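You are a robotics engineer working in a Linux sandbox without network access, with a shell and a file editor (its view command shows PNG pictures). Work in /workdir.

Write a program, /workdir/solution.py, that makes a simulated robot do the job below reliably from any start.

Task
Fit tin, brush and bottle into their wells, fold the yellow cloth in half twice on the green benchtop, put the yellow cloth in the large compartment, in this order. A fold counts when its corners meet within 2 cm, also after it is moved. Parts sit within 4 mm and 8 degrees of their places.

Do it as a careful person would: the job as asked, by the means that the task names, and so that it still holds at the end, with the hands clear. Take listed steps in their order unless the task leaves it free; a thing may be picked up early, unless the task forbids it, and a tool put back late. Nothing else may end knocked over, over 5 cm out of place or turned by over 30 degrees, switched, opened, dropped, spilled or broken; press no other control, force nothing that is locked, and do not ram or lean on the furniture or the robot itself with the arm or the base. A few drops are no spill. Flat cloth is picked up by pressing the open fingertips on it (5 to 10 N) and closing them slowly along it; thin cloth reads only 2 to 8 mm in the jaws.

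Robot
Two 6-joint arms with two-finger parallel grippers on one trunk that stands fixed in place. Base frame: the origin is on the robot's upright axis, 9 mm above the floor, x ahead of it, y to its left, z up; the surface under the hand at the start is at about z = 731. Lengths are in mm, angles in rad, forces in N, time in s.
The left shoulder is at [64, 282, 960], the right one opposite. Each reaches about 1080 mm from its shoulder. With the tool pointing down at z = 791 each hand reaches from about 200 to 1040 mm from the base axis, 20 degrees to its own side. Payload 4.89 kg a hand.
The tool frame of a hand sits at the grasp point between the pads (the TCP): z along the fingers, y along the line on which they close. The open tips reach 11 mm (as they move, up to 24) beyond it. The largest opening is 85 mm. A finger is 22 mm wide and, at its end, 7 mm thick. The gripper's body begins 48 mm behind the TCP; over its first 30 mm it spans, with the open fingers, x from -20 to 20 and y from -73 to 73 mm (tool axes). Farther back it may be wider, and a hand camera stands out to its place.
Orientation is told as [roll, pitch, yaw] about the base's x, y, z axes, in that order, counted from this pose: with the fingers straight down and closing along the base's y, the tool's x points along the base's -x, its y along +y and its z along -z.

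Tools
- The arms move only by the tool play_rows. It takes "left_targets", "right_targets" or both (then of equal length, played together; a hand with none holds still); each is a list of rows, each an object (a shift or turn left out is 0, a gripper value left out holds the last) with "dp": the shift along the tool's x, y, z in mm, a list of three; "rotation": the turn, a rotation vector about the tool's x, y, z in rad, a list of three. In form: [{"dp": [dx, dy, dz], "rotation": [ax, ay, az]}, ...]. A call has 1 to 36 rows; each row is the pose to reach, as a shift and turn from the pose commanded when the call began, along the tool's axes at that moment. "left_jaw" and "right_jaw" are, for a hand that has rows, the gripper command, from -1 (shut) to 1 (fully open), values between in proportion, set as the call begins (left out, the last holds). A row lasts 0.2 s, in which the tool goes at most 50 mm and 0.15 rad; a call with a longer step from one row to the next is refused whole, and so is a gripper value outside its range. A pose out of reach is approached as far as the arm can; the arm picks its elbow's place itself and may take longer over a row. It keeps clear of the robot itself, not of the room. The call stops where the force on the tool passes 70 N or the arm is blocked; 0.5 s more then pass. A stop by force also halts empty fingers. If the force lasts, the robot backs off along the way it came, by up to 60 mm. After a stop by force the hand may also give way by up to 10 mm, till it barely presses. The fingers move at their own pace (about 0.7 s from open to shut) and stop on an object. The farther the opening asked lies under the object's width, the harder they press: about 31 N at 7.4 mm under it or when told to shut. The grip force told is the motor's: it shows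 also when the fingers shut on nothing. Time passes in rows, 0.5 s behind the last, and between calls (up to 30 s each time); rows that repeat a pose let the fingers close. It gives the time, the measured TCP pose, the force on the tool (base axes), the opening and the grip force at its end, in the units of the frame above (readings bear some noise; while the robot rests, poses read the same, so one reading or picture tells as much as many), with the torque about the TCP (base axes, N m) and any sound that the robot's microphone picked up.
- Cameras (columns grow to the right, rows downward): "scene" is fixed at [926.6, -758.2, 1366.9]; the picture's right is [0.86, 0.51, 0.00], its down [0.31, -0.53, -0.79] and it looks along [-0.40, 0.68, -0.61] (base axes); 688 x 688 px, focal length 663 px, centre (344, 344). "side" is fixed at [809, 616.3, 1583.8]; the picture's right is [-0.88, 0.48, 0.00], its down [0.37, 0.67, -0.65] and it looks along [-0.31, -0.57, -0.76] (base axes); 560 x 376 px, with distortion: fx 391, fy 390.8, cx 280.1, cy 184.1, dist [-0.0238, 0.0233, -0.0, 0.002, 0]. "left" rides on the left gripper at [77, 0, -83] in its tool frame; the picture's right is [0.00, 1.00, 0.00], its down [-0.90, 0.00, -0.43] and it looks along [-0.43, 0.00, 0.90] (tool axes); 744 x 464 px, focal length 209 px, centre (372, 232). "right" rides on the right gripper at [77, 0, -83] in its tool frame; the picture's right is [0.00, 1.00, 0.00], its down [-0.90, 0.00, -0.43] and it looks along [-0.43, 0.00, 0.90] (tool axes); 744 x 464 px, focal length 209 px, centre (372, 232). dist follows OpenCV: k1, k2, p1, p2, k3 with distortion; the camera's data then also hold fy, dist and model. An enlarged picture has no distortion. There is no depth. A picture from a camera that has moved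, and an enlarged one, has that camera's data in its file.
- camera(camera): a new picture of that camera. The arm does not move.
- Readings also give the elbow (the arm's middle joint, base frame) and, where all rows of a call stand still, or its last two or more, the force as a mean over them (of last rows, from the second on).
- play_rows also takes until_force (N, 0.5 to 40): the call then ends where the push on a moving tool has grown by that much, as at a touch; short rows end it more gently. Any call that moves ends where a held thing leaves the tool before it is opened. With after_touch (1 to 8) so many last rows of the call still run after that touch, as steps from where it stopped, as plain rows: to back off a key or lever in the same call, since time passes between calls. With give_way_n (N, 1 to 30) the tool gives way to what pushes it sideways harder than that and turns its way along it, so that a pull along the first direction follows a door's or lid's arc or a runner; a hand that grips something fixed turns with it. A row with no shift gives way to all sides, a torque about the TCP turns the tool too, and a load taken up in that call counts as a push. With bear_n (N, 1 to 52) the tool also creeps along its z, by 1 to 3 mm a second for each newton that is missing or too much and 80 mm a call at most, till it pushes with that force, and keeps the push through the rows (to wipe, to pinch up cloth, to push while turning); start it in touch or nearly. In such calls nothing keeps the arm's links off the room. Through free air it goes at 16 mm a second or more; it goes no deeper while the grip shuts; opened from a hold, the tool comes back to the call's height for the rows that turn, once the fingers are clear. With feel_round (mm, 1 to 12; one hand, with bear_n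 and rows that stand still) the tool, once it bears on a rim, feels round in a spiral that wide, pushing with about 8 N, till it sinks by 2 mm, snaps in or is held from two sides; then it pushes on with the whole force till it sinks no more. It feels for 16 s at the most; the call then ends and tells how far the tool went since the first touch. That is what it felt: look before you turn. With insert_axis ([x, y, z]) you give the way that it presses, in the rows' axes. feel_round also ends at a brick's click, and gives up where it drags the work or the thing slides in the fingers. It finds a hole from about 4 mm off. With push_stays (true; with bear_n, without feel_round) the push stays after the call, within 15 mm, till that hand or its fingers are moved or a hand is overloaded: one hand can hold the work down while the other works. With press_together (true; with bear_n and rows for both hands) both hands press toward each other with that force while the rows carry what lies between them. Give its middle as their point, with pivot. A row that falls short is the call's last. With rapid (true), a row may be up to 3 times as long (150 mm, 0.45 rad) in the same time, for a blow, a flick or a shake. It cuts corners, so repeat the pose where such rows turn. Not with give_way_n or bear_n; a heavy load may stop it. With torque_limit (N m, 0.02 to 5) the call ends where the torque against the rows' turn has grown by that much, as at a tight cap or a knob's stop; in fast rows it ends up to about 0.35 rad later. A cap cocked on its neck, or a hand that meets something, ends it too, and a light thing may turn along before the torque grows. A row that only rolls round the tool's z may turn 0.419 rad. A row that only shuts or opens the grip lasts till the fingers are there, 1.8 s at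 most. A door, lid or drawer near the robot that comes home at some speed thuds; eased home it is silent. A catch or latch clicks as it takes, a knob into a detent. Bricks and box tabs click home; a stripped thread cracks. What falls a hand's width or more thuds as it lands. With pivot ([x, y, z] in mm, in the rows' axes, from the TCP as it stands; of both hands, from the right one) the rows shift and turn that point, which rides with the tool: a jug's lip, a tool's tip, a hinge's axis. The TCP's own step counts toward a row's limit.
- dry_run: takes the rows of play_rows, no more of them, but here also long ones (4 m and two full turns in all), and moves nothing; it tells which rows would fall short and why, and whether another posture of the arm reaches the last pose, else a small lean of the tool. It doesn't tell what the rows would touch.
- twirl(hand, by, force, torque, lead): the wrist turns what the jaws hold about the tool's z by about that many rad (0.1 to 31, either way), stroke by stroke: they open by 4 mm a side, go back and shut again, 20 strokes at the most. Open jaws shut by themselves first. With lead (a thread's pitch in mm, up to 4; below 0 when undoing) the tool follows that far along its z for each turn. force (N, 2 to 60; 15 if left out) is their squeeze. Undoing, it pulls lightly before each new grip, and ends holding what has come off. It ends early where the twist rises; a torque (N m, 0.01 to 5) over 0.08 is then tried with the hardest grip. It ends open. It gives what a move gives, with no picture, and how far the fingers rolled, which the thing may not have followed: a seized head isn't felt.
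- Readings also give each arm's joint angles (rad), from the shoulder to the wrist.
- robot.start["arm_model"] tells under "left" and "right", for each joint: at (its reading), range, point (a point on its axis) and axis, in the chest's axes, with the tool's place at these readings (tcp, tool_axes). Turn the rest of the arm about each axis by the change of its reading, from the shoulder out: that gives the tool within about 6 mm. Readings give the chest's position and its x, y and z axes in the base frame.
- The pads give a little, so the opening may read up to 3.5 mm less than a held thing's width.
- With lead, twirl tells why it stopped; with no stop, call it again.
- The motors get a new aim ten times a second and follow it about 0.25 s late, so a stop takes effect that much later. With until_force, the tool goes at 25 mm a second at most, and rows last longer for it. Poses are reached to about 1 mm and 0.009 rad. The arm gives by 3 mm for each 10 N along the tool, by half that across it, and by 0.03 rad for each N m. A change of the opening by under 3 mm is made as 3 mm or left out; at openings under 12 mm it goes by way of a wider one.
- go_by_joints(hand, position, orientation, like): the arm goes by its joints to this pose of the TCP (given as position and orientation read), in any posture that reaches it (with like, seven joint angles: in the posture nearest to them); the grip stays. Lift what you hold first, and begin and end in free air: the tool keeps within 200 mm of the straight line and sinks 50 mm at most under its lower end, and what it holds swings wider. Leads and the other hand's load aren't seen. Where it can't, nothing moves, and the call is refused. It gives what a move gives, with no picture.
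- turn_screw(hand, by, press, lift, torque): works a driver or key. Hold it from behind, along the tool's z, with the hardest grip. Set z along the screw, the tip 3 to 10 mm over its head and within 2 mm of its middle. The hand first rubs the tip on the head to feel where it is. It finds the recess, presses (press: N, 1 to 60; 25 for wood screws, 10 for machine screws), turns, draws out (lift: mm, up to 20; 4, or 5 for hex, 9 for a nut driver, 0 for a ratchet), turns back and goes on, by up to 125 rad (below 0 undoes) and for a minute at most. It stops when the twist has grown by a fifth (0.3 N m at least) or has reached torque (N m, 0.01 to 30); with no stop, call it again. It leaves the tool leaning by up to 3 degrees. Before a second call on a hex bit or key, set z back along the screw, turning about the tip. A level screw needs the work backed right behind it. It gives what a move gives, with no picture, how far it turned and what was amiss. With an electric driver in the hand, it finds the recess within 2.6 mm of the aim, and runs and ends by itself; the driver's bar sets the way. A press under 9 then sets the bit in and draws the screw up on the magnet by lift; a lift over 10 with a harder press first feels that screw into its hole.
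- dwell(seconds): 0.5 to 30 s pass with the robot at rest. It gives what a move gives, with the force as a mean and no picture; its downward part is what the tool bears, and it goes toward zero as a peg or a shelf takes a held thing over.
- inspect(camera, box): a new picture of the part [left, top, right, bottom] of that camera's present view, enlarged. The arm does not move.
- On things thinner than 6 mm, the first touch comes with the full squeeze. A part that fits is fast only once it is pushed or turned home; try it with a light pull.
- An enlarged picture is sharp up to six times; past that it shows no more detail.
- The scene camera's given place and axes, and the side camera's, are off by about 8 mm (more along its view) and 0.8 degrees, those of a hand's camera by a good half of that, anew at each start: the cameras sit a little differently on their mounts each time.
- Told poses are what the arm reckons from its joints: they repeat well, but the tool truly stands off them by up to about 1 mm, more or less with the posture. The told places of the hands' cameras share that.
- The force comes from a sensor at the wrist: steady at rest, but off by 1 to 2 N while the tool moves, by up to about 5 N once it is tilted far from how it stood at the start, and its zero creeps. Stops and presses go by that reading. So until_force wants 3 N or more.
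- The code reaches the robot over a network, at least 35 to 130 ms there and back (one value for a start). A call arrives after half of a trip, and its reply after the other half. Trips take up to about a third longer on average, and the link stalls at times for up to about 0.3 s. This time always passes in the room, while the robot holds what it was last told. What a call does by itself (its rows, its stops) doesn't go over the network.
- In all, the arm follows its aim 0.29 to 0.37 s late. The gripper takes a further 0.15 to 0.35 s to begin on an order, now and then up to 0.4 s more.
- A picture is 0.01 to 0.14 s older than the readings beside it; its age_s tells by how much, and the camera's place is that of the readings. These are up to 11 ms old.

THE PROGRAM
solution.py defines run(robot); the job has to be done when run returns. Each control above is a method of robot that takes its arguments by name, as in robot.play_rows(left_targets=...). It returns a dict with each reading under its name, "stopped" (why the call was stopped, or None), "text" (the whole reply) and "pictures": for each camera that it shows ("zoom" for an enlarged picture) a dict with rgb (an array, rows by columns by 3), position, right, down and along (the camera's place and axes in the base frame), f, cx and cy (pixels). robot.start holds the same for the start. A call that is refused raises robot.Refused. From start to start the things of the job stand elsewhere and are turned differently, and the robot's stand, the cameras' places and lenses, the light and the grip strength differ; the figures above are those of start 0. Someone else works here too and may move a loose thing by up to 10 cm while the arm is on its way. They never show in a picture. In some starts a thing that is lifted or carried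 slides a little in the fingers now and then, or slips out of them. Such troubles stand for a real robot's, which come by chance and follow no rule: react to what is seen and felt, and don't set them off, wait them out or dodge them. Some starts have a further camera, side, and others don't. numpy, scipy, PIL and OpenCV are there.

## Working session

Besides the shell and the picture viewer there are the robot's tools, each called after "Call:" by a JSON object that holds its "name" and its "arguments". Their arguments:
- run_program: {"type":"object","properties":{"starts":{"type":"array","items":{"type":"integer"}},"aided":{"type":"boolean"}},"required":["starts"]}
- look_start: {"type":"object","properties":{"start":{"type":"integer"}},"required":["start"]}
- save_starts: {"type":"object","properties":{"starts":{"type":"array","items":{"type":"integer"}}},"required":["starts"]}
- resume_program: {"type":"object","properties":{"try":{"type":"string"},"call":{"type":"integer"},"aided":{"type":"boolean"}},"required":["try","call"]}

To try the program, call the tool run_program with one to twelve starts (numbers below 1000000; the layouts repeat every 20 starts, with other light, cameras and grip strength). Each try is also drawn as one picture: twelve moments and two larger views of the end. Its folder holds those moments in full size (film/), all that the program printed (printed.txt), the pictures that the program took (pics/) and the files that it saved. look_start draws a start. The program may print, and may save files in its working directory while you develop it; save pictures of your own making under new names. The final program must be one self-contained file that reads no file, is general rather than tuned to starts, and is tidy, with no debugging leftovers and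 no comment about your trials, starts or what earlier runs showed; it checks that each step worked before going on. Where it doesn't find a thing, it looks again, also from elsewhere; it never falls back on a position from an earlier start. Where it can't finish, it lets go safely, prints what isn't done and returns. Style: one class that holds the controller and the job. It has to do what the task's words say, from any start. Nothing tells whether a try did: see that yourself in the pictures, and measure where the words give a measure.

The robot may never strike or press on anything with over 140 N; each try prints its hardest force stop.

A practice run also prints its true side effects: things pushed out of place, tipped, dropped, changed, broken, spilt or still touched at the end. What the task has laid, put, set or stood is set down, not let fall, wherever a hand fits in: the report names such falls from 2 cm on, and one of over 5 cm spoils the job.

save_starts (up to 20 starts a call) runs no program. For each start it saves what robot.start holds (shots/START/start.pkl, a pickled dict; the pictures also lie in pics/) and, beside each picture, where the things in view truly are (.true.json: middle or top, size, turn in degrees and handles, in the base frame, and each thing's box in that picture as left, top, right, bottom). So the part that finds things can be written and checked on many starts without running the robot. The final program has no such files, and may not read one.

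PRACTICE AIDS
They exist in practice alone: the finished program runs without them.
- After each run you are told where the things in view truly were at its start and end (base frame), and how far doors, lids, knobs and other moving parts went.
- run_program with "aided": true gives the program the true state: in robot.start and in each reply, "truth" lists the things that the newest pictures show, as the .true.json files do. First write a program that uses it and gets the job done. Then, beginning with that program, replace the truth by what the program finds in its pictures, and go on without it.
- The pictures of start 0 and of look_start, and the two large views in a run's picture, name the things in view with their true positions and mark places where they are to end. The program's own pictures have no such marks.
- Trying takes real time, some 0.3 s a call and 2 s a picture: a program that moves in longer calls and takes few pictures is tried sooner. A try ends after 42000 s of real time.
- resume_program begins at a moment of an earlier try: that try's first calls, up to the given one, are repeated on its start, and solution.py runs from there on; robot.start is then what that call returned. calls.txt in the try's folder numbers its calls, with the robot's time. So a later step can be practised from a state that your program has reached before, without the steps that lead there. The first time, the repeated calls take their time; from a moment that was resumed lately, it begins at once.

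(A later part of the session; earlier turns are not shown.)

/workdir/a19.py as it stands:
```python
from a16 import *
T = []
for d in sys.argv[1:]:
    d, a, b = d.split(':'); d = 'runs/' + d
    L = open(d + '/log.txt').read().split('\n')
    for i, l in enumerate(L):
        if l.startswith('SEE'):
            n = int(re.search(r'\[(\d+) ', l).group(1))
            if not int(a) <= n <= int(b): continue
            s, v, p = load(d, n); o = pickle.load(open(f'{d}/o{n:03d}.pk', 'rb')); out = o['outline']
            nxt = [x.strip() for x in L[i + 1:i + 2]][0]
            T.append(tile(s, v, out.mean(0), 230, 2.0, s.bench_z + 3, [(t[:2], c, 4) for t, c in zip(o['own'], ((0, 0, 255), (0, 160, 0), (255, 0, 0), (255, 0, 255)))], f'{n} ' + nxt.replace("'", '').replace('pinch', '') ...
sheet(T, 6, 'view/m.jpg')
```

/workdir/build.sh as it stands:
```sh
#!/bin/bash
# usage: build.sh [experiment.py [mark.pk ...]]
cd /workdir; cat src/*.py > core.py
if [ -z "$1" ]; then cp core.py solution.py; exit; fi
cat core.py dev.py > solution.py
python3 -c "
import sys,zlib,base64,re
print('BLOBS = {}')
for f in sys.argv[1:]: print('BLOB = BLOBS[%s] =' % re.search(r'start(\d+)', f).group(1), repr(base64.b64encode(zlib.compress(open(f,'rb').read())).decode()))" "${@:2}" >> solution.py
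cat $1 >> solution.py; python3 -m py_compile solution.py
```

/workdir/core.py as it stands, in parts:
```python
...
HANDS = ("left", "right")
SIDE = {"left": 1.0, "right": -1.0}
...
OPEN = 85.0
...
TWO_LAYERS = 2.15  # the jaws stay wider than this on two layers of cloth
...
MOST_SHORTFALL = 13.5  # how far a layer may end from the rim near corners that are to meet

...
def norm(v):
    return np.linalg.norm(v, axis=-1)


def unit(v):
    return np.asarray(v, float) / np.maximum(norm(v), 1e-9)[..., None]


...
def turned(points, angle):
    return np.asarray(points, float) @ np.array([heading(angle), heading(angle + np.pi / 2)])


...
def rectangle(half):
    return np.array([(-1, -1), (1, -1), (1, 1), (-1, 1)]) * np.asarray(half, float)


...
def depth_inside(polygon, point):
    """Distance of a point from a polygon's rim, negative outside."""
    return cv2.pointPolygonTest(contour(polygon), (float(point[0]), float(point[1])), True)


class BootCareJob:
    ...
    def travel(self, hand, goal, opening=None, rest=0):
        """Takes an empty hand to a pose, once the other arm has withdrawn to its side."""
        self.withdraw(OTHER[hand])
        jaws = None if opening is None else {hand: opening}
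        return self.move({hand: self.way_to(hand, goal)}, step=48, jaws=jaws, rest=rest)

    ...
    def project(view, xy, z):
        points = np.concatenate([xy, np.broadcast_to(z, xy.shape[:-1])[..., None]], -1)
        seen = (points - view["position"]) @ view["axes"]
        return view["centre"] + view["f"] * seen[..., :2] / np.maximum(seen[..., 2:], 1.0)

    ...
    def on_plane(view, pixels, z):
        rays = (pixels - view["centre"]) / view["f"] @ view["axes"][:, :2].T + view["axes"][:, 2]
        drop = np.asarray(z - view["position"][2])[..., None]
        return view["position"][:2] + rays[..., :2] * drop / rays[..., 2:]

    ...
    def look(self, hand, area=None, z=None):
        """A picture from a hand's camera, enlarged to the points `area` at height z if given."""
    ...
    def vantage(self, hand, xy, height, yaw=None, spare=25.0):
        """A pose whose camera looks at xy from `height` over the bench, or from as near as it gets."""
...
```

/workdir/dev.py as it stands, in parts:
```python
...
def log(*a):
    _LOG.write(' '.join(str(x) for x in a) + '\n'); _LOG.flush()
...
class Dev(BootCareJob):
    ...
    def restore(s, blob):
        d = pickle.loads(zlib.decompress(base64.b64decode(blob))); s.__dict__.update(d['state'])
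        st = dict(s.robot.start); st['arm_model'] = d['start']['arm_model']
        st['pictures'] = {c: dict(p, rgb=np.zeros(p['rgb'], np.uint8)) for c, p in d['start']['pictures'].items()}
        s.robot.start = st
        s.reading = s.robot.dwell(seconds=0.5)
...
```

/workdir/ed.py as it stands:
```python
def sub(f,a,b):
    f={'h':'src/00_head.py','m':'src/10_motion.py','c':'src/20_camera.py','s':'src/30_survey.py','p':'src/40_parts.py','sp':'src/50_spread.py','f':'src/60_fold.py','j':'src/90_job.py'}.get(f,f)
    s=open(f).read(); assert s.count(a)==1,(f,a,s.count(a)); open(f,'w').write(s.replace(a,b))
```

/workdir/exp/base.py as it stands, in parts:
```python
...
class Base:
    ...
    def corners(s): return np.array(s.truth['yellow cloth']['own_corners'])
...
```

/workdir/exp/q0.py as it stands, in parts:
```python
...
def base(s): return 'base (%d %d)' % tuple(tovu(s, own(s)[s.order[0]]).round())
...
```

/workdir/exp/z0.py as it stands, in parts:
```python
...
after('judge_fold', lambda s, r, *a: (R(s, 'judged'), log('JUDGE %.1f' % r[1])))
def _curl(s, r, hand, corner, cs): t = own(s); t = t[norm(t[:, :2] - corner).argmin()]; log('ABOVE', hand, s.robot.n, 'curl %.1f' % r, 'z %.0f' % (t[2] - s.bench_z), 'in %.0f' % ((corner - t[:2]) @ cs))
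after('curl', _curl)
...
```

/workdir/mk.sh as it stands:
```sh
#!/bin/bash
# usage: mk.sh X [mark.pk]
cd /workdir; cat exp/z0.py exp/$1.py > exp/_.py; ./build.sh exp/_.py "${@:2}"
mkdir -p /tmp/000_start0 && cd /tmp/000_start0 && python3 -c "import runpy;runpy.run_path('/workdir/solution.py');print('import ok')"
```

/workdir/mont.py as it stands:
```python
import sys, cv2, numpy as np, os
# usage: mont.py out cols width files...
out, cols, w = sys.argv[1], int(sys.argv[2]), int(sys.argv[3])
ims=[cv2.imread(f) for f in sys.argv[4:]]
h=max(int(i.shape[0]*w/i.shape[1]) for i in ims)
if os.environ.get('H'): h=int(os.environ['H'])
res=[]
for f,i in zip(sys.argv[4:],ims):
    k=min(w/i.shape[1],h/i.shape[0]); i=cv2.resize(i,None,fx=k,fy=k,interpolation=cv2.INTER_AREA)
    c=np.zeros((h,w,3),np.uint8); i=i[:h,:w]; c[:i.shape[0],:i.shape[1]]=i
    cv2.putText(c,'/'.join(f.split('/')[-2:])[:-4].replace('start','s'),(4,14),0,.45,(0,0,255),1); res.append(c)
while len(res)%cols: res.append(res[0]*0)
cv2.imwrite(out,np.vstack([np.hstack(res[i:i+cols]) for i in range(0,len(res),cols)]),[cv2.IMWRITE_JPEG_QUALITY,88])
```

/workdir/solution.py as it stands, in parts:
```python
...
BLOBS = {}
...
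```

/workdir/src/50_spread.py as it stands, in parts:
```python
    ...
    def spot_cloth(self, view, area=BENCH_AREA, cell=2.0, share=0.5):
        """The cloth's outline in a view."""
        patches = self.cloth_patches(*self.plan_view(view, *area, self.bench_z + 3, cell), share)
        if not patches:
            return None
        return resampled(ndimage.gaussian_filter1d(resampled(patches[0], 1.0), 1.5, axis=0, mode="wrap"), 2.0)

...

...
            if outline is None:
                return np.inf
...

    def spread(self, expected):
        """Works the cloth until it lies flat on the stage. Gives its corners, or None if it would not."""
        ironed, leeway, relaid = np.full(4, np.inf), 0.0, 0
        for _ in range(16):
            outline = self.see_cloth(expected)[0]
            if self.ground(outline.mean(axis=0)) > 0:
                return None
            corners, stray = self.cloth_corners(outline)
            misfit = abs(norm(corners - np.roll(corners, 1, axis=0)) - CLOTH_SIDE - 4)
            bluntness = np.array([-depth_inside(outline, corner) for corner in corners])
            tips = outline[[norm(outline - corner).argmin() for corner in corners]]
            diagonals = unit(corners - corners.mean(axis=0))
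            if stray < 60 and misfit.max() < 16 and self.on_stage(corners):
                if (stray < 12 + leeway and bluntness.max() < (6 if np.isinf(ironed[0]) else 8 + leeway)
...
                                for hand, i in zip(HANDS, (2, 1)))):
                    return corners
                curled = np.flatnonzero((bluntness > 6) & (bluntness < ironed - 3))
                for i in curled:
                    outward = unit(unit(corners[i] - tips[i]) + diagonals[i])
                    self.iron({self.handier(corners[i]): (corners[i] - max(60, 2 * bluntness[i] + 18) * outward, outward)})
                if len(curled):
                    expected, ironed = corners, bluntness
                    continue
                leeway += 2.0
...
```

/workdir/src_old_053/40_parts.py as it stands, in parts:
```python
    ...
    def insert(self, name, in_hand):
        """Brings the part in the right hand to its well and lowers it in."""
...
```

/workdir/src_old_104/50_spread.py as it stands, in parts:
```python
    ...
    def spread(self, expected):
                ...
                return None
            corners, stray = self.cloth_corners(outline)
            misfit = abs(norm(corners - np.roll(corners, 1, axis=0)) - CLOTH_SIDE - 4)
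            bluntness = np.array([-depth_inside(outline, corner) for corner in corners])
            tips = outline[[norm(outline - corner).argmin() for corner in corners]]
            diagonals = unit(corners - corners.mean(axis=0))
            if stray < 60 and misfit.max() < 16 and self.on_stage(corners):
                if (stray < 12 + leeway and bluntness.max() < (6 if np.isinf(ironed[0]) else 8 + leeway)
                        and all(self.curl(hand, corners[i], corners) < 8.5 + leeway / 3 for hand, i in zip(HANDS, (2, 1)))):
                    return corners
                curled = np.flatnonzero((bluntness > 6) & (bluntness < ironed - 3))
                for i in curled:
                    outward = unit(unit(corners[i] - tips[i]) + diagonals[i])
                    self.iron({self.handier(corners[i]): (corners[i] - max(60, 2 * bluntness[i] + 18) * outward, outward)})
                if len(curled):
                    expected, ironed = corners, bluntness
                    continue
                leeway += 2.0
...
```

```bash
cd /workdir && cat > /tmp/e.py <<'EOF'
import sys; sys.path.insert(0, '/workdir')
from ed import sub
f = open('/workdir/src/50_spread.py').read()
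a, b = f.index('    def curl(self'), f.index('    def spread(self')
f = f[:a] + '''    def curl(self, hand, corner, outward):
        """How high the spread cloth stands up at a far corner, seen from two places, or how far it falls short of it."""
        heights, sight_lines = np.arange(0, 30, 0.5), []
        for inward, height in ((170, 150), (0, 260)):
            eye = corner - turned((0, SIDE[hand] * inward), self.stage[2])
            self.travel(hand, self.vantage(hand, eye, height, self.stage[2]), OPEN, rest=2)
            view = self.look(hand, rectangle((70, 70)) + corner - 30 * outward, self.bench_z)
            outline = self.spot_cloth(view, (corner, 150), 1.0, share=0.2)
            if outline is None:
                return np.inf
            tip = self.project(view, outline[np.argmax(outline @ outward)], self.bench_z + 3)
            sight_lines.append(self.on_plane(view, tip, self.bench_z + heights))
        return max(heights[norm(sight_lines[0] - sight_lines[1]).argmin()], -depth_inside(outline, corner))

''' + f[b:]
open('/workdir/src/50_spread.py', 'w').write(f)
sub('sp', '''                        and all(self.curl(hand, corners[i], corners) < 8.5 + leeway / 3 for hand, i in zip(HANDS, (2, 1)))):
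''', '''                        and all(self.curl(hand, corners[i], diagonals[i]) < MOST_CURL + leeway / 2
                                for hand, i in zip(HANDS, (2, 1)))):
''')
sub('sp', '''or None if it would not.
        The far corners get a closer look, since the first fold hides them."""''', 'or None if it would not."""')
sub('h', '''MOST_SHORTFALL =''', '''MOST_CURL = 8.0  # a far corner that stands higher may be tucked under by the first fold
MOST_SHORTFALL =''')
sub('/workdir/exp/z0.py', "unit(corner - cs.mean(0))))", "cs))")
sub('/workdir/exp/z0.py', "'blunt %.0f' % r,", "'curl %.1f' % r,")
EOF
python3 /tmp/e.py; cat > exp/j8.py <<'EOF'
@guarded
def run(s):
    s.restore(BLOBS[START]); c = s.corners
    for h, i in zip(HANDS, (2, 1)): s.curl(h, c[i], unit(c[i] - c.mean(0)))
EOF
./mk.sh j8 runs/104_start{22,29,38}/mark_flat0.pk; python3 names.py core.py
```

```text
import ok
undefined attrs []
unused methods ['__init__', 'run']
undefined names ['trouble']
unused top ['run']
```

Call:
{"name": "resume_program", "arguments": {"try": "104_start22", "call": 197, "aided": true}}

```text
start 22: the program ran to its end; ended at 553 s after 11 calls; force stops 0; side effects: none; picture: runs/107_start22/film.png
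truly, at the start (base frame, mm): red balm tin middle [628.0, 229.0, 752.0], turned -89.0 degrees; boot brush middle [532.0, -122.0, 753.0], turned -160.0 degrees; small oil bottle middle [511.0, -32.0, 772.0], turned 55.0 degrees; yellow cloth middle [776.0, -64.0, 760.0], its own corners [[734.0, 43.0, 740.0], [759.0, -67.0, 740.0], [892.0, -172.0, 740.0], [702.0, -55.0, 742.0]], 27% lying open; green benchtop top [758.0, -275.0, 739.0], turned -103.0 degrees; large compartment top [494.0, -558.0, 743.0], turned -103.0 degrees; black care box middle [533.0, -567.0, 754.0], turned -103.0 degrees
truly, at the end (base frame, mm): red balm tin middle [649.0, -523.0, 770.0], turned 126.0 degrees; boot brush middle [631.0, -601.0, 771.0], turned 77.0 degrees; small oil bottle middle [616.0, -668.0, 790.0], turned -56.0 degrees; yellow cloth middle [647.0, -4.0, 740.0], its own corners [[535.0, 185.0, 747.0], [462.0, -114.0, 754.0], [758.0, -195.0, 743.0], [830.0, 103.0, 752.0]], 100% lying open; green benchtop top [758.0, -275.0, 739.0], turned -103.0 degrees; large compartment top [494.0, -558.0, 743.0], turned -103.0 degrees
```

Call:
{"name": "resume_program", "arguments": {"try": "104_start38", "call": 215, "aided": true}}

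```text
start 38: the program ran to its end; ended at 587 s after 11 calls; force stops 0; side effects: none; picture: runs/108_start38/film.png
truly, at the start (base frame, mm): red balm tin middle [509.0, 326.0, 759.0], turned 32.0 degrees; boot brush middle [447.0, 66.0, 760.0], turned -43.0 degrees; small oil bottle middle [443.0, 196.0, 779.0], turned 77.0 degrees; yellow cloth middle [712.0, 58.0, 766.0], its own corners [[769.0, 191.0, 756.0], [702.0, 45.0, 747.0], [758.0, -41.0, 779.0], [667.0, 89.0, 747.0]], 20% lying open; green benchtop top [704.0, -174.0, 746.0], turned -97.0 degrees; large compartment top [471.0, -483.0, 750.0], turned -97.0 degrees; black care box middle [511.0, -488.0, 761.0], turned -97.0 degrees
truly, at the end (base frame, mm): red balm tin middle [621.0, -432.0, 777.0], turned -120.0 degrees; boot brush middle [612.0, -512.0, 778.0], turned -97.0 degrees; small oil bottle middle [604.0, -582.0, 797.0], turned -70.0 degrees; yellow cloth middle [634.0, -13.0, 748.0], its own corners [[809.0, 125.0, 754.0], [502.0, 159.0, 758.0], [460.0, -149.0, 756.0], [770.0, -180.0, 756.0]], 100% lying open; green benchtop top [704.0, -174.0, 746.0], turned -97.0 degrees; large compartment top [471.0, -483.0, 750.0], turned -97.0 degrees; black care box middle [511.0, -488.0, 761.0], turned -97.0 degrees
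```

```bash
cd /workdir; cut -c1-160 runs/107_*/log.txt runs/108_*/log.txt; H=220 python3 mont.py view/m.jpg 4 1300 runs/107_*/v*.png runs/108_*/v*.png
```

```text
ABOVE left 6 curl 11.5 z 12 in 7
ABOVE right 11 curl 4.5 z 4 in 1
END 552.2 real 16.961041927337646 cpu 0.53457594
ABOVE left 6 curl 6.5 z 8 in 1
ABOVE right 11 curl 10.5 z 10 in 5
END 586.9 real 15.345462083816528 cpu 0.536309354
```

View /workdir/view/m.jpg

```text
read_image /workdir/view/m.jpg failed: ret.returncode=1, ret.stderr=b'convert: the picture is 5200x440 pixels; each side may be at most 4096\n'
```

```bash
cd /workdir && ./mk.sh z3
```

```text
import ok
```

Call:
{"name": "run_program", "arguments": {"starts": [40,41,42,43,44,48,49,50,53,55,57,58], "aided": true}}

```text
start 40: the program ran to its end; ended at 897 s after 371 calls; force stops 0; side effects: none; picture: runs/109_start40/film.png
truly, at the start (base frame, mm): red balm tin middle [557.0, 405.0, 743.0], turned 30.0 degrees; boot brush middle [580.0, 297.0, 745.0], turned 75.0 degrees; small oil bottle middle [532.0, 163.0, 764.0], turned -27.0 degrees; yellow cloth middle [764.0, 230.0, 752.0], its own corners [[713.0, 371.0, 736.0], [737.0, 219.0, 731.0], [889.0, 146.0, 731.0], [675.0, 188.0, 731.0]], 28% lying open; green benchtop top [816.0, -4.0, 731.0], turned -86.0 degrees; large compartment top [644.0, -351.0, 735.0], turned -86.0 degrees; black care box middle [684.0, -348.0, 746.0], turned -86.0 degrees
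truly, at the end (base frame, mm): red balm tin middle [783.0, -273.0, 761.0], turned -86.0 degrees; boot brush middle [787.0, -353.0, 763.0], turned -86.0 degrees; small oil bottle middle [792.0, -422.0, 782.0], turned -154.0 degrees; yellow cloth middle [641.0, -359.0, 739.0], its own corners [[555.0, -297.0, 740.0], [554.0, -299.0, 738.0], [558.0, -299.0, 744.0], [559.0, -292.0, 746.0]], 26% lying open; green benchtop top [816.0, -4.0, 731.0], turned -86.0 degrees; large compartment top [644.0, -351.0, 735.0], turned -86.0 degrees

start 41: the program ran to its end; ended at 967 s after 371 calls; force stops 0; side effects: none; picture: runs/109_start41/film.png
truly, at the start (base frame, mm): red balm tin middle [582.0, 324.0, 751.0], turned -137.0 degrees; boot brush middle [585.0, -10.0, 752.0], turned 22.0 degrees; small oil bottle middle [558.0, 186.0, 771.0], turned -73.0 degrees; yellow cloth middle [742.0, 256.0, 756.0], its own corners [[762.0, 377.0, 739.0], [712.0, 272.0, 739.0], [797.0, 130.0, 739.0], [655.0, 283.0, 739.0]], 29% lying open; green benchtop top [836.0, -50.0, 738.0], turned -84.0 degrees; large compartment top [674.0, -403.0, 742.0], turned -84.0 degrees; black care box middle [714.0, -399.0, 753.0], turned -84.0 degrees
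truly, at the end (base frame, mm): red balm tin middle [809.0, -320.0, 769.0], turned 129.0 degrees; boot brush middle [818.0, -400.0, 770.0], turned -83.0 degrees; small oil bottle middle [826.0, -470.0, 789.0], turned 176.0 degrees; yellow cloth middle [676.0, -415.0, 748.0], its own corners [[590.0, -361.0, 745.0], [588.0, -363.0, 744.0], [581.0, -366.0, 755.0], [583.0, -363.0, 754.0]], 26% lying open; green benchtop top [836.0, -50.0, 738.0], turned -84.0 degrees; large compartment top [674.0, -403.0, 742.0], turned -84.0 degrees

start 42: the program ran to its end; ended at 655 s after 240 calls; force stops 0; side effects: none; picture: runs/109_start42/film.png
truly, at the start (base frame, mm): red balm tin middle [628.0, 229.0, 752.0], turned -89.0 degrees; boot brush middle [532.0, -122.0, 753.0], turned -160.0 degrees; small oil bottle middle [511.0, -32.0, 772.0], turned 55.0 degrees; yellow cloth middle [776.0, -64.0, 760.0], its own corners [[734.0, 43.0, 740.0], [759.0, -67.0, 740.0], [892.0, -172.0, 740.0], [702.0, -55.0, 742.0]], 27% lying open; green benchtop top [758.0, -275.0, 739.0], turned -103.0 degrees; large compartment top [494.0, -558.0, 743.0], turned -103.0 degrees; black care box middle [533.0, -567.0, 754.0], turned -103.0 degrees
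truly, at the end (base frame, mm): red balm tin middle [649.0, -523.0, 770.0], turned 129.0 degrees; boot brush middle [631.0, -602.0, 771.0], turned 77.0 degrees; small oil bottle middle [617.0, -669.0, 790.0], turned -75.0 degrees; yellow cloth middle [492.0, -557.0, 748.0], its own corners [[440.0, -469.0, 747.0], [437.0, -465.0, 748.0], [433.0, -465.0, 755.0], [435.0, -470.0, 744.0]], 25% lying open; green benchtop top [758.0, -275.0, 739.0], turned -103.0 degrees; large compartment top [494.0, -558.0, 743.0], turned -103.0 degrees; black care box middle [533.0, -567.0, 754.0], turned -103.0 degrees

start 43: the program ran to its end; ended at 719 s after 270 calls; force stops 0; side effects: none; picture: runs/109_start43/film.png
truly, at the start (base frame, mm): red balm tin middle [546.0, 24.0, 762.0], turned 173.0 degrees; boot brush middle [417.0, 266.0, 764.0], turned 143.0 degrees; small oil bottle middle [392.0, 361.0, 783.0], turned -53.0 degrees; yellow cloth middle [626.0, 223.0, 769.0], its own corners [[606.0, 377.0, 754.0], [635.0, 222.0, 751.0], [730.0, 125.0, 751.0], [541.0, 222.0, 753.0]], 29% lying open; green benchtop top [684.0, -5.0, 750.0], turned -85.0 degrees; large compartment top [521.0, -357.0, 754.0], turned -85.0 degrees; black care box middle [561.0, -353.0, 765.0], turned -85.0 degrees
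truly, at the end (base frame, mm): red balm tin middle [657.0, -275.0, 780.0], turned 58.0 degrees; boot brush middle [665.0, -356.0, 782.0], turned -85.0 degrees; small oil bottle middle [670.0, -424.0, 801.0], turned 164.0 degrees; yellow cloth middle [520.0, -355.0, 758.0], its own corners [[438.0, -282.0, 755.0], [443.0, -283.0, 756.0], [448.0, -282.0, 758.0], [446.0, -287.0, 763.0]], 26% lying open; green benchtop top [684.0, -5.0, 750.0], turned -85.0 degrees; large compartment top [521.0, -357.0, 754.0], turned -85.0 degrees

start 44: the program ran to its end; ended at 863 s after 339 calls; force stops 0; side effects: none; picture: runs/109_start44/film.png
truly, at the start (base frame, mm): red balm tin middle [556.0, 440.0, 747.0], turned -161.0 degrees; boot brush middle [556.0, 287.0, 749.0], turned -55.0 degrees; small oil bottle middle [489.0, 173.0, 768.0], turned 25.0 degrees; yellow cloth middle [721.0, 323.0, 760.0], its own corners [[708.0, 441.0, 735.0], [710.0, 316.0, 735.0], [813.0, 251.0, 739.0], [683.0, 329.0, 739.0]], 18% lying open; green benchtop top [815.0, 97.0, 735.0], turned -83.0 degrees; large compartment top [663.0, -260.0, 739.0], turned -83.0 degrees; black care box middle [703.0, -255.0, 750.0], turned -83.0 degrees
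truly, at the end (base frame, mm): red balm tin middle [797.0, -175.0, 765.0], turned -98.0 degrees; boot brush middle [807.0, -253.0, 767.0], turned -83.0 degrees; small oil bottle middle [816.0, -322.0, 786.0], turned -101.0 degrees; yellow cloth middle [662.0, -259.0, 743.0], its own corners [[584.0, -194.0, 741.0], [581.0, -188.0, 743.0], [580.0, -192.0, 745.0], [579.0, -194.0, 739.0]], 25% lying open; green benchtop top [815.0, 97.0, 735.0], turned -83.0 degrees; large compartment top [663.0, -260.0, 739.0], turned -83.0 degrees

start 48: the program ran to its end; ended at 738 s after 273 calls; force stops 0; side effects: none; picture: runs/109_start48/film.png
truly, at the start (base frame, mm): red balm tin middle [549.0, 269.0, 748.0], turned 10.0 degrees; boot brush middle [524.0, 158.0, 750.0], turned -5.0 degrees; small oil bottle middle [576.0, -37.0, 769.0], turned -52.0 degrees; yellow cloth middle [734.0, 53.0, 755.0], its own corners [[790.0, 193.0, 737.0], [728.0, 49.0, 737.0], [802.0, -89.0, 737.0], [638.0, 93.0, 737.0]], 32% lying open; green benchtop top [739.0, -168.0, 736.0], turned -102.0 degrees; large compartment top [479.0, -455.0, 740.0], turned -102.0 degrees; black care box middle [518.0, -463.0, 751.0], turned -102.0 degrees
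truly, at the end (base frame, mm): red balm tin middle [633.0, -417.0, 766.0], turned -137.0 degrees; boot brush middle [616.0, -497.0, 768.0], turned -102.0 degrees; small oil bottle middle [601.0, -564.0, 787.0], turned -179.0 degrees; yellow cloth middle [479.0, -462.0, 744.0], its own corners [[418.0, -374.0, 744.0], [424.0, -378.0, 754.0], [428.0, -371.0, 754.0], [420.0, -374.0, 746.0]], 25% lying open; green benchtop top [739.0, -168.0, 736.0], turned -102.0 degrees; large compartment top [479.0, -455.0, 740.0], turned -102.0 degrees; black care box middle [518.0, -463.0, 751.0], turned -102.0 degrees

start 49: the program ran to its end; ended at 2110 s after 790 calls; force stops 0; side effects: none; picture: runs/109_start49/film.png
truly, at the start (base frame, mm): red balm tin middle [490.0, 304.0, 749.0], turned -18.0 degrees; boot brush middle [509.0, 182.0, 751.0], turned -135.0 degrees; small oil bottle middle [426.0, -58.0, 770.0], turned -17.0 degrees; yellow cloth middle [691.0, 160.0, 757.0], its own corners [[706.0, 282.0, 738.0], [651.0, 163.0, 743.0], [747.0, 20.0, 738.0], [602.0, 196.0, 738.0]], 30% lying open; green benchtop top [727.0, -160.0, 737.0], turned -95.0 degrees; large compartment top [501.0, -474.0, 741.0], turned -95.0 degrees; black care box middle [541.0, -478.0, 752.0], turned -95.0 degrees
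truly, at the end (base frame, mm): red balm tin middle [650.0, -420.0, 767.0], turned -163.0 degrees; boot brush middle [642.0, -501.0, 769.0], turned 85.0 degrees; small oil bottle middle [635.0, -569.0, 788.0], turned -141.0 degrees; yellow cloth middle [638.0, -3.0, 739.0], its own corners [[794.0, 146.0, 751.0], [757.0, -130.0, 738.0], [478.0, -153.0, 738.0], [525.0, 118.0, 742.0]], 95% lying open; green benchtop top [727.0, -160.0, 737.0], turned -95.0 degrees; large compartment top [501.0, -474.0, 741.0], turned -95.0 degrees; black care box middle [541.0, -478.0, 752.0], turned -95.0 degrees
Stopped, as time cap. Not done: folding the cloth twice, putting it into the large compartment.

start 50: the program ran to its end; ended at 809 s after 312 calls; force stops 0; side effects: none; picture: runs/109_start50/film.png
truly, at the start (base frame, mm): red balm tin middle [568.0, 313.0, 757.0], turned -148.0 degrees; boot brush middle [477.0, 149.0, 758.0], turned -110.0 degrees; small oil bottle middle [481.0, -32.0, 777.0], turned -100.0 degrees; yellow cloth middle [687.0, 252.0, 764.0], its own corners [[662.0, 369.0, 745.0], [666.0, 253.0, 745.0], [794.0, 147.0, 745.0], [589.0, 246.0, 745.0]], 29% lying open; green benchtop top [741.0, -72.0, 744.0], turned -92.0 degrees; large compartment top [536.0, -401.0, 748.0], turned -92.0 degrees; black care box middle [576.0, -402.0, 759.0], turned -92.0 degrees
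truly, at the end (base frame, mm): red balm tin middle [682.0, -337.0, 775.0], turned 88.0 degrees; boot brush middle [679.0, -418.0, 776.0], turned 88.0 degrees; small oil bottle middle [676.0, -486.0, 795.0], turned 138.0 degrees; yellow cloth middle [546.0, -396.0, 756.0], its own corners [[489.0, -314.0, 749.0], [478.0, -311.0, 751.0], [479.0, -311.0, 756.0], [484.0, -320.0, 749.0]], 25% lying open; green benchtop top [741.0, -72.0, 744.0], turned -92.0 degrees; large compartment top [536.0, -401.0, 748.0], turned -92.0 degrees

start 53: the program ran to its end; ended at 661 s after 253 calls; force stops 0; side effects: none; picture: runs/109_start53/film.png
truly, at the start (base frame, mm): red balm tin middle [787.0, 209.0, 742.0], turned 52.0 degrees; boot brush middle [692.0, 174.0, 744.0], turned 65.0 degrees; small oil bottle middle [543.0, -6.0, 763.0], turned -143.0 degrees; yellow cloth middle [833.0, 38.0, 753.0], its own corners [[860.0, 160.0, 731.0], [820.0, 35.0, 731.0], [858.0, -128.0, 731.0], [802.0, 70.0, 739.0]], 23% lying open; green benchtop top [806.0, -258.0, 730.0], turned -104.0 degrees; large compartment top [535.0, -534.0, 734.0], turned -104.0 degrees; black care box middle [573.0, -544.0, 745.0], turned -104.0 degrees
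truly, at the end (base frame, mm): red balm tin middle [690.0, -504.0, 760.0], turned -71.0 degrees; boot brush middle [671.0, -580.0, 762.0], turned -105.0 degrees; small oil bottle middle [654.0, -648.0, 781.0], turned 85.0 degrees; yellow cloth middle [537.0, -539.0, 740.0], its own corners [[486.0, -455.0, 739.0], [487.0, -443.0, 746.0], [484.0, -446.0, 751.0], [475.0, -457.0, 735.0]], 26% lying open; green benchtop top [806.0, -258.0, 730.0], turned -104.0 degrees; large compartment top [535.0, -534.0, 734.0], turned -104.0 degrees; black care box middle [573.0, -544.0, 745.0], turned -104.0 degrees

start 55: the program ran to its end; ended at 1125 s after 435 calls; force stops 0; side effects: none; picture: runs/109_start55/film.png
truly, at the start (base frame, mm): red balm tin middle [543.0, 222.0, 746.0], turned -6.0 degrees; boot brush middle [505.0, -102.0, 747.0], turned -145.0 degrees; small oil bottle middle [557.0, 51.0, 766.0], turned -3.0 degrees; yellow cloth middle [754.0, 64.0, 753.0], its own corners [[787.0, 199.0, 734.0], [737.0, 73.0, 734.0], [793.0, -71.0, 734.0], [673.0, 101.0, 736.0]], 29% lying open; green benchtop top [727.0, -185.0, 733.0], turned -99.0 degrees; large compartment top [480.0, -483.0, 737.0], turned -99.0 degrees; black care box middle [519.0, -490.0, 748.0], turned -99.0 degrees
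truly, at the end (base frame, mm): red balm tin middle [633.0, -438.0, 764.0], turned -148.0 degrees; boot brush middle [620.0, -518.0, 765.0], turned 80.0 degrees; small oil bottle middle [609.0, -587.0, 784.0], turned 54.0 degrees; yellow cloth middle [480.0, -493.0, 743.0], its own corners [[415.0, -409.0, 738.0], [420.0, -405.0, 745.0], [417.0, -407.0, 745.0], [419.0, -412.0, 747.0]], 25% lying open; green benchtop top [727.0, -185.0, 733.0], turned -99.0 degrees; large compartment top [480.0, -483.0, 737.0], turned -99.0 degrees; black care box middle [519.0, -490.0, 748.0], turned -99.0 degrees

start 57: the program ran to its end; ended at 144 s after 58 calls; force stops 0; side effects: none; picture: runs/109_start57/film.png
truly, at the start (base frame, mm): red balm tin middle [406.0, 412.0, 744.0], turned -70.0 degrees; boot brush middle [535.0, 393.0, 745.0], turned -87.0 degrees; small oil bottle middle [427.0, 196.0, 764.0], turned 128.0 degrees; yellow cloth middle [627.0, 370.0, 752.0], its own corners [[604.0, 487.0, 732.0], [617.0, 370.0, 732.0], [722.0, 263.0, 732.0], [560.0, 398.0, 732.0]], 25% lying open; green benchtop top [722.0, 71.0, 731.0], turned -84.0 degrees; large compartment top [564.0, -283.0, 735.0], turned -84.0 degrees; black care box middle [603.0, -278.0, 746.0], turned -84.0 degrees
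truly, at the end (base frame, mm): red balm tin middle [406.0, 412.0, 744.0], turned -70.0 degrees; boot brush middle [535.0, 393.0, 745.0], turned -87.0 degrees; small oil bottle middle [427.0, 196.0, 764.0], turned 128.0 degrees; yellow cloth middle [627.0, 370.0, 752.0], its own corners [[604.0, 487.0, 732.0], [617.0, 370.0, 732.0], [722.0, 263.0, 732.0], [560.0, 398.0, 732.0]], 25% lying open; green benchtop top [722.0, 71.0, 731.0], turned -84.0 degrees; large compartment top [564.0, -283.0, 735.0], turned -84.0 degrees; cone spring middle [721.0, -904.0, 762.0], turned -84.0 degrees
Stopped, as the brush was not found. Not done: fitting the tin into its well, fitting the brush into its well, fitting the bottle into its well, folding the cloth twice, putting it into the large compartment.

start 58: the program ran to its end; ended at 2243 s after 827 calls; force stops 0; side effects: none; picture: runs/109_start58/film.png
truly, at the start (base frame, mm): red balm tin middle [509.0, 326.0, 759.0], turned 32.0 degrees; boot brush middle [447.0, 66.0, 760.0], turned -43.0 degrees; small oil bottle middle [443.0, 196.0, 779.0], turned 77.0 degrees; yellow cloth middle [712.0, 58.0, 766.0], its own corners [[769.0, 191.0, 756.0], [702.0, 45.0, 747.0], [758.0, -41.0, 779.0], [667.0, 89.0, 747.0]], 20% lying open; green benchtop top [704.0, -174.0, 746.0], turned -97.0 degrees; large compartment top [471.0, -483.0, 750.0], turned -97.0 degrees; black care box middle [511.0, -488.0, 761.0], turned -97.0 degrees
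truly, at the end (base frame, mm): red balm tin middle [621.0, -432.0, 777.0], turned -115.0 degrees; boot brush middle [612.0, -511.0, 778.0], turned -97.0 degrees; small oil bottle middle [603.0, -581.0, 797.0], turned -69.0 degrees; yellow cloth middle [604.0, 11.0, 751.0], its own corners [[468.0, -145.0, 761.0], [758.0, -119.0, 747.0], [681.0, 147.0, 767.0], [484.0, 111.0, 759.0]], 81% lying open; green benchtop top [704.0, -174.0, 746.0], turned -97.0 degrees; large compartment top [471.0, -483.0, 750.0], turned -97.0 degrees; black care box middle [511.0, -488.0, 761.0], turned -97.0 degrees
Stopped, as time cap. Not done: folding the cloth twice, putting it into the large compartment.
```

```bash
cd /workdir; cat > rep.sh <<'EOF'
for d in runs/$1_start*; do echo "== $d  sees: $(grep -c SEE $d/log.txt) $(grep END $d/log.txt | cut -c1-22)"; grep -E "ABOVE|REL (judged)|JUDGE|LOST|Trace|Error|REOPEN" $d/log.txt | sed -e 's/base.*//' -e 's/ABOVE \(.\)[a-z]* [0-9]* curl/A\1/' -e 's/ in -*[0-9]*$//' -e 's/REL judged//' | cut -c1-100 | tr '\n' '|' | sed -e 's/|JUDGE/ J/g' -e 's/|A/ A/g' | tr '|' '\n'; done
EOF
bash rep.sh 109; cut -c1-200 runs/109_start57/log.txt
```

```text
== runs/109_start40  sees: 9 END 896.9 real 1094.74
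Al 0.7 z 0 Ar 8.9 z 12 Al 4.3 z 0 Ar 4.6 z 0
 (0 0 10) (-1 -4 17) (4 1 12) (0 0 6)  J -7.4
 (0 0 3) (0 0 4) (10 -3 10) (7 5 8) xy 10 3d 12  J -9.0
 (0 0 7) (2 -1 9) (6 -6 15) (-1 -4 13) xy 8 3d 11  J -3.6
== runs/109_start41  sees: 13 END 966.5 real 1429.83
Al 2.0 z 1 Ar 2.5 z 1
 (0 0 1) (7 2 3) (8 1 2) (0 0 1)  J 9.0
LOST
REOPEN Al 5.2 z 1 Ar 4.6 z 1
 (0 0 1) (4 1 3) (4 2 2) (0 0 1)  J -2.3
 (0 0 1) (3 1 3) (5 12 7) (7 15 8) xy 16 3d 18  J -5.8
 (0 0 6) (1 -2 7) (1 5 16) (-1 8 17) xy 10 3d 14  J -6.2
== runs/109_start42  sees: 7 END 655.4 real 909.792
Al 6.7 z 11 Ar 2.6 z 2
 (0 0 1) (11 17 13) (14 -3 17) (0 0 1)  J -4.6
 (0 0 1) (19 13 2) (20 18 1) (26 21 11) xy 33 3d 34  J -10.9
 (0 0 5) (2 -5 8) (5 -1 9) (4 3 16) xy 8 3d 12  J -10.7
== runs/109_start43  sees: 9 END 718.6 real 1066.59
Al 11.5 z 14 Al 1.5 z 2 Ar 4.2 z 2
 (0 0 2) (-2 -4 2) (8 -7 20) (0 0 10)  J -8.7
 (0 0 2) (-2 -4 2) (0 -2 4) (-1 1 10) xy 4 3d 9  J -8.8
 (0 0 6) (-1 -5 6) (0 -10 8) (-5 -8 14) xy 9 3d 12  J -4.5
== runs/109_start44  sees: 11 END 863.0 real 1218.15
Al 2.0 z 1 Ar 5.3 z 1
 (0 0 1) (1 4 4) (11 -3 20) (0 0 5)  J -6.4
 (0 0 1) (2 2 3) (10 7 4) (10 10 6) xy 14 3d 15  J -9.3
 (0 0 5) (0 -5 7) (6 -3 9) (2 -1 11) xy 6 3d 7  J -8.6
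== runs/109_start48  sees: 9 END 737.9 real 1048.52
Al 12.0 z 12 Al 4.7 z 1 Ar 3.2 z 1
 (0 0 4) (1 -1 13) (2 2 12) (0 0 11)  J -8.2
 (0 0 1) (4 3 1) (12 5 7) (9 7 8) xy 13 3d 14  J -7.6
 (0 0 8) (0 -2 10) (5 -9 18) (-3 -7 18) xy 10 3d 14  J -4.6
== runs/109_start49  sees: 36 END 2109.6 real 3360.3
Al 3.9 z 1 Ar 7.0 z 1
 (0 0 1) (-11 -11 25) (-2 0 6) (0 0 5)  J -3.6
 (0 0 1) (-3 -1 3) (5 9 20) (-6 10 15) xy 12 3d 21  J 1.0
REOPEN
REOPEN
== runs/109_start50  sees: 10 END 809.4 real 1164.80
Al 7.5 z 7 Ar 3.8 z 2
 (0 0 0) (6 1 0) (12 -1 22) (0 0 0)  J -3.9
 (0 0 0) (6 -2 0) (7 11 2) (8 12 7) xy 14 3d 16  J -7.5
 (0 0 4) (7 -4 4) (8 7 6) (8 6 11) xy 11 3d 12  J -8.2
== runs/109_start53  sees: 7 END 660.6 real 899.613
Al 6.0 z 7 Ar 7.5 z 8
 (0 0 1) (6 1 8) (2 6 4) (0 0 1)  J -7.6
 (0 0 1) (6 -1 6) (20 3 7) (16 5 19) xy 20 3d 24  J -1.8
 (0 0 5) (5 -10 9) (16 -8 16) (13 -6 21) xy 18 3d 21  J -4.0
== runs/109_start55  sees: 14 END 1124.7 real 1551.3
Al 3.0 z 4 Ar 8.5 z 2 Al 5.5 z 6 Ar 5.5 z 2
 (0 0 2) (6 2 12) (7 5 16) (0 0 12)  J -3.6
 (0 0 2) (8 2 6) (5 13 4) (6 11 4) xy 13 3d 13  J -5.2
 (0 0 6) (5 -4 12) (2 -2 12) (-2 -4 14) xy 7 3d 10  J -5.2
== runs/109_start57  sees: 0 END 143.9 real 103.679
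== runs/109_start58  sees: 37 END 2243.1 real 3381.8
Al 4.3 z -0 Ar 11.5 z 12 Al 15.3 z 24 Al 9.0 z 10 Ar 26.5 z 24 Al 9.5 z 10 Ar 26.5 z 24
REOPEN
REOPEN
[7 15s] search(the box, fn, (<view 2>, <view 3>), right) -> [ 697.12 -277.19    0.1 ] 
[9 19s] search(the box, fn, (<view 9>), right) -> [ 702.66 -263.61    0.11] 
[28 65s] search(the cloth, fn, (<view 28>)) -> <(415, 2)> 
[28 65s] search(the tin, fn, (<view 28>)) -> [406. 410.   0.] 
VERDICT tin [-292.   612.2] foot -1 tilt 0
VERDICT brush [-171.5  672.7] foot -1 tilt 0
VERDICT bottle [-286.9  544.4] foot -1 tilt 0
END 143.9 real 103.67920660972595 cpu 6.746877453
```

```bash
cd /workdir && sed -i 's/sheet(T, 6,/sheet(T, 8,/; s/230, 2.0,/215, 2.3,/' a19.py && python3 a19.py 109_start49:0:900
```

```text
(no output)
```

View /workdir/view/m.jpg

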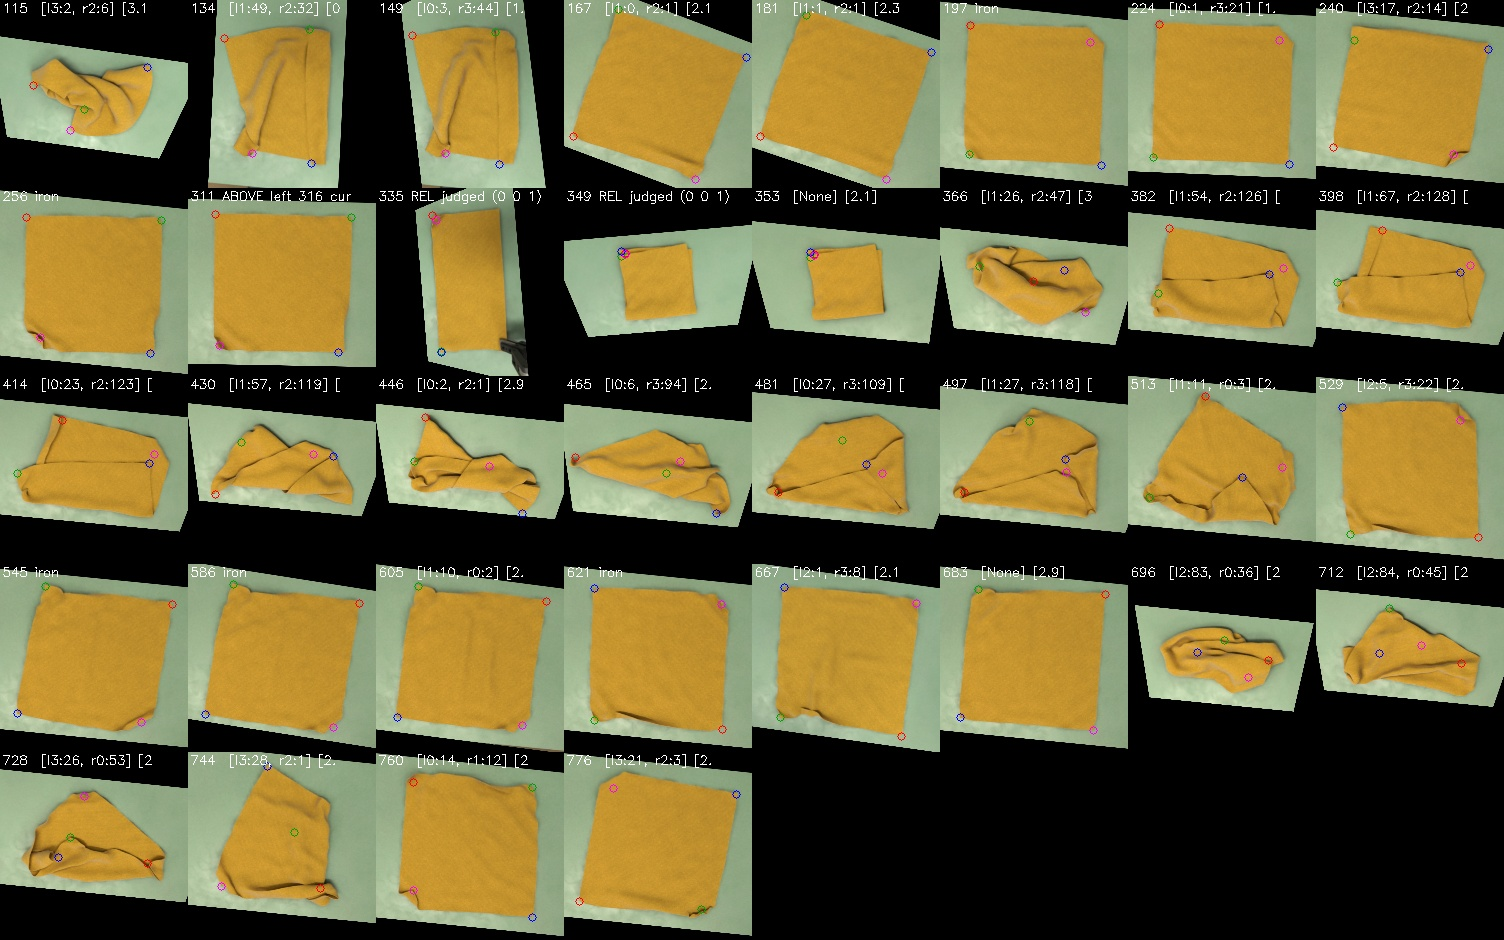

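```bash
cd /workdir && python3 a19.py 109_start58:0:900; cp view/m.jpg view/m2.jpg; H=300 python3 mont.py view/m.jpg 3 480 runs/109_start57/v028.png runs/109_start57/v03[0-9].png runs/109_start57/v04[0-5].png; grep -vE "TEXT|STOP" runs/109_start58/log.txt | sed -n '/MARK parts/,/REOPEN/p' | cut -c1-150
```

```text
MARK parts call 110
SEE [114 317s] (20 370 8) (-29 217 0) (37 139 32) (-69 257 0) open 0.2 quad [186.  81. 164. 251.] stray 32 [32. -2.  3.  9.]
  pinch ['l0:1', 'r2:9'] [3.2, 3.2]
  lay_out False 241.0
  trail
SEE [133 386s] (-83 363 2) (-130 133 0) (-44 -9 0) (-131 149 0) open 0.36 quad [ 78. 336. 250. 169.] stray 26 [-7. 20.  0.  5.]
  pinch ['l3:37', 'r2:43'] [2.4, 2.8]
  lay_out True 201.0
SEE [149 430s] (28 317 0) (54 23 10) (-227 80 0) (-221 245 8) open 0.78 quad [282. 304. 285. 245.] stray 34 [ 1. 18.  8. 14.]
  pinch ['l2:44', 'r1:3'] [3.2, 2.4]
  lay_out True 266.0
SEE [165 478s] (58 40 0) (-233 9 14) (-188 295 0) (-7 302 0) open 0.8 quad [298. 267. 252. 305.] stray 21 [15.  7.  8.  0.]
  pinch ['l3:17', 'r2:46'] [2.4, 2.0]
  lay_out True 194.0
SEE [181 525s] (19 335 0) (61 47 16) (-189 79 0) (-222 283 4) open 0.86 quad [306. 321. 274. 281.] stray 33 [33. 27.  7. -5.]
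  pinch ['l0:2', 'r3:26'] [2.0, 2.4]
  lay_out True 245.0
SEE [197 572s] (-243 281 0) (52 277 16) (78 -20 0) (-214 41 4) open 0.95 quad [319. 324. 307. 289.] stray 19 [17. 10. 19.  5.]
  pinch ['l3:31', 'r2:3'] [2.4, 2.0]
  lay_out True 282.0
SEE [213 621s] (23 346 0) (49 53 16) (-241 -2 0) (-213 279 6) open 0.94 quad [323. 311. 278. 320.] stray 19 [13. 19.  5.  8.]
  pinch ['l0:3', 'r1:6'] [2.0, 2.4]
  lay_out True 264.0
SEE [229 669s] (-234 297 10) (-236 3 2) (58 -24 8) (37 251 24) open 0.98 quad [314. 315. 311. 314.] stray 29 [22.  4. 29.  5.]
  iron
  iron
SEE [258 729s] (-249 283 10) (-262 -21 0) (43 -38 8) (37 251 12) open 1.0 quad [312. 319. 316. 310.] stray 19 [ 7.  3. 19.  4.]
  iron
  iron
SEE [287 790s] (-262 269 10) (-278 -34 0) (28 -54 8) (26 239 24) open 1.0 quad [314. 318. 316. 311.] stray 17 [ 7.  3. 17.  4.]
  pinch ['l3:16', 'r2:1'] [1.6, 1.6]
  lay_out True 281.0
SEE [303 838s] (68 317 0) (68 11 12) (-237 -3 0) (-245 306 0) open 1.0 quad [312. 314. 314. 314.] stray 5 [2. 5. 5. 5.]
ABOVE left 308 curl 4.3 z -0 in 5
ABOVE right 313 curl 11.5 z 12 in 9
  pinch ['l0:0', 'r1:4'] [2.0, 2.0]
  lay_out True 278.0
SEE [329 912s] (-236 306 10) (-231 0 0) (79 9 10) (56 304 22) open 1.0 quad [315. 317. 311. 314.] stray 10 [ 5.  3. 10.  5.]
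  iron
SEE [346 950s] (-233 310 10) (-228 4 0) (81 11 10) (63 311 24) open 1.0 quad [313. 319. 313. 313.] stray 7 [5. 3. 7. 5.]
ABOVE left 351 curl 15.3 z 24 in 20
  pinch ['l1:3', 'r2:2'] [2.4, 2.0]
  lay_out True 281.0
SEE [367 1012s] (66 301 10) (-224 294 0) (-240 -6 4) (56 8 24) open 0.99 quad [314. 313. 317. 314.] stray 18 [ 5. 10.  5. 18.]
  iron
  iron
SEE [394 1061s] (63 305 10) (-230 288 0) (-237 -9 4) (61 10 24) open 1.0 quad [312. 315. 314. 315.] stray 13 [ 5.  9.  5. 13.]
ABOVE left 399 curl 9.0 z 10 in 9
ABOVE right 404 curl 26.5 z 24 in 19
  iron
SEE [419 1117s] (60 309 10) (-236 291 0) (-239 -6 4) (59 12 24) open 1.0 quad [312. 315. 316. 316.] stray 12 [ 5.  9.  6. 12.]
ABOVE left 424 curl 9.5 z 10 in 9
ABOVE right 429 curl 26.5 z 24 in 19
  pinch ['l0:3', 'r3:10'] [1.6, 1.6]
  lay_out True 285.0
REOPEN
```

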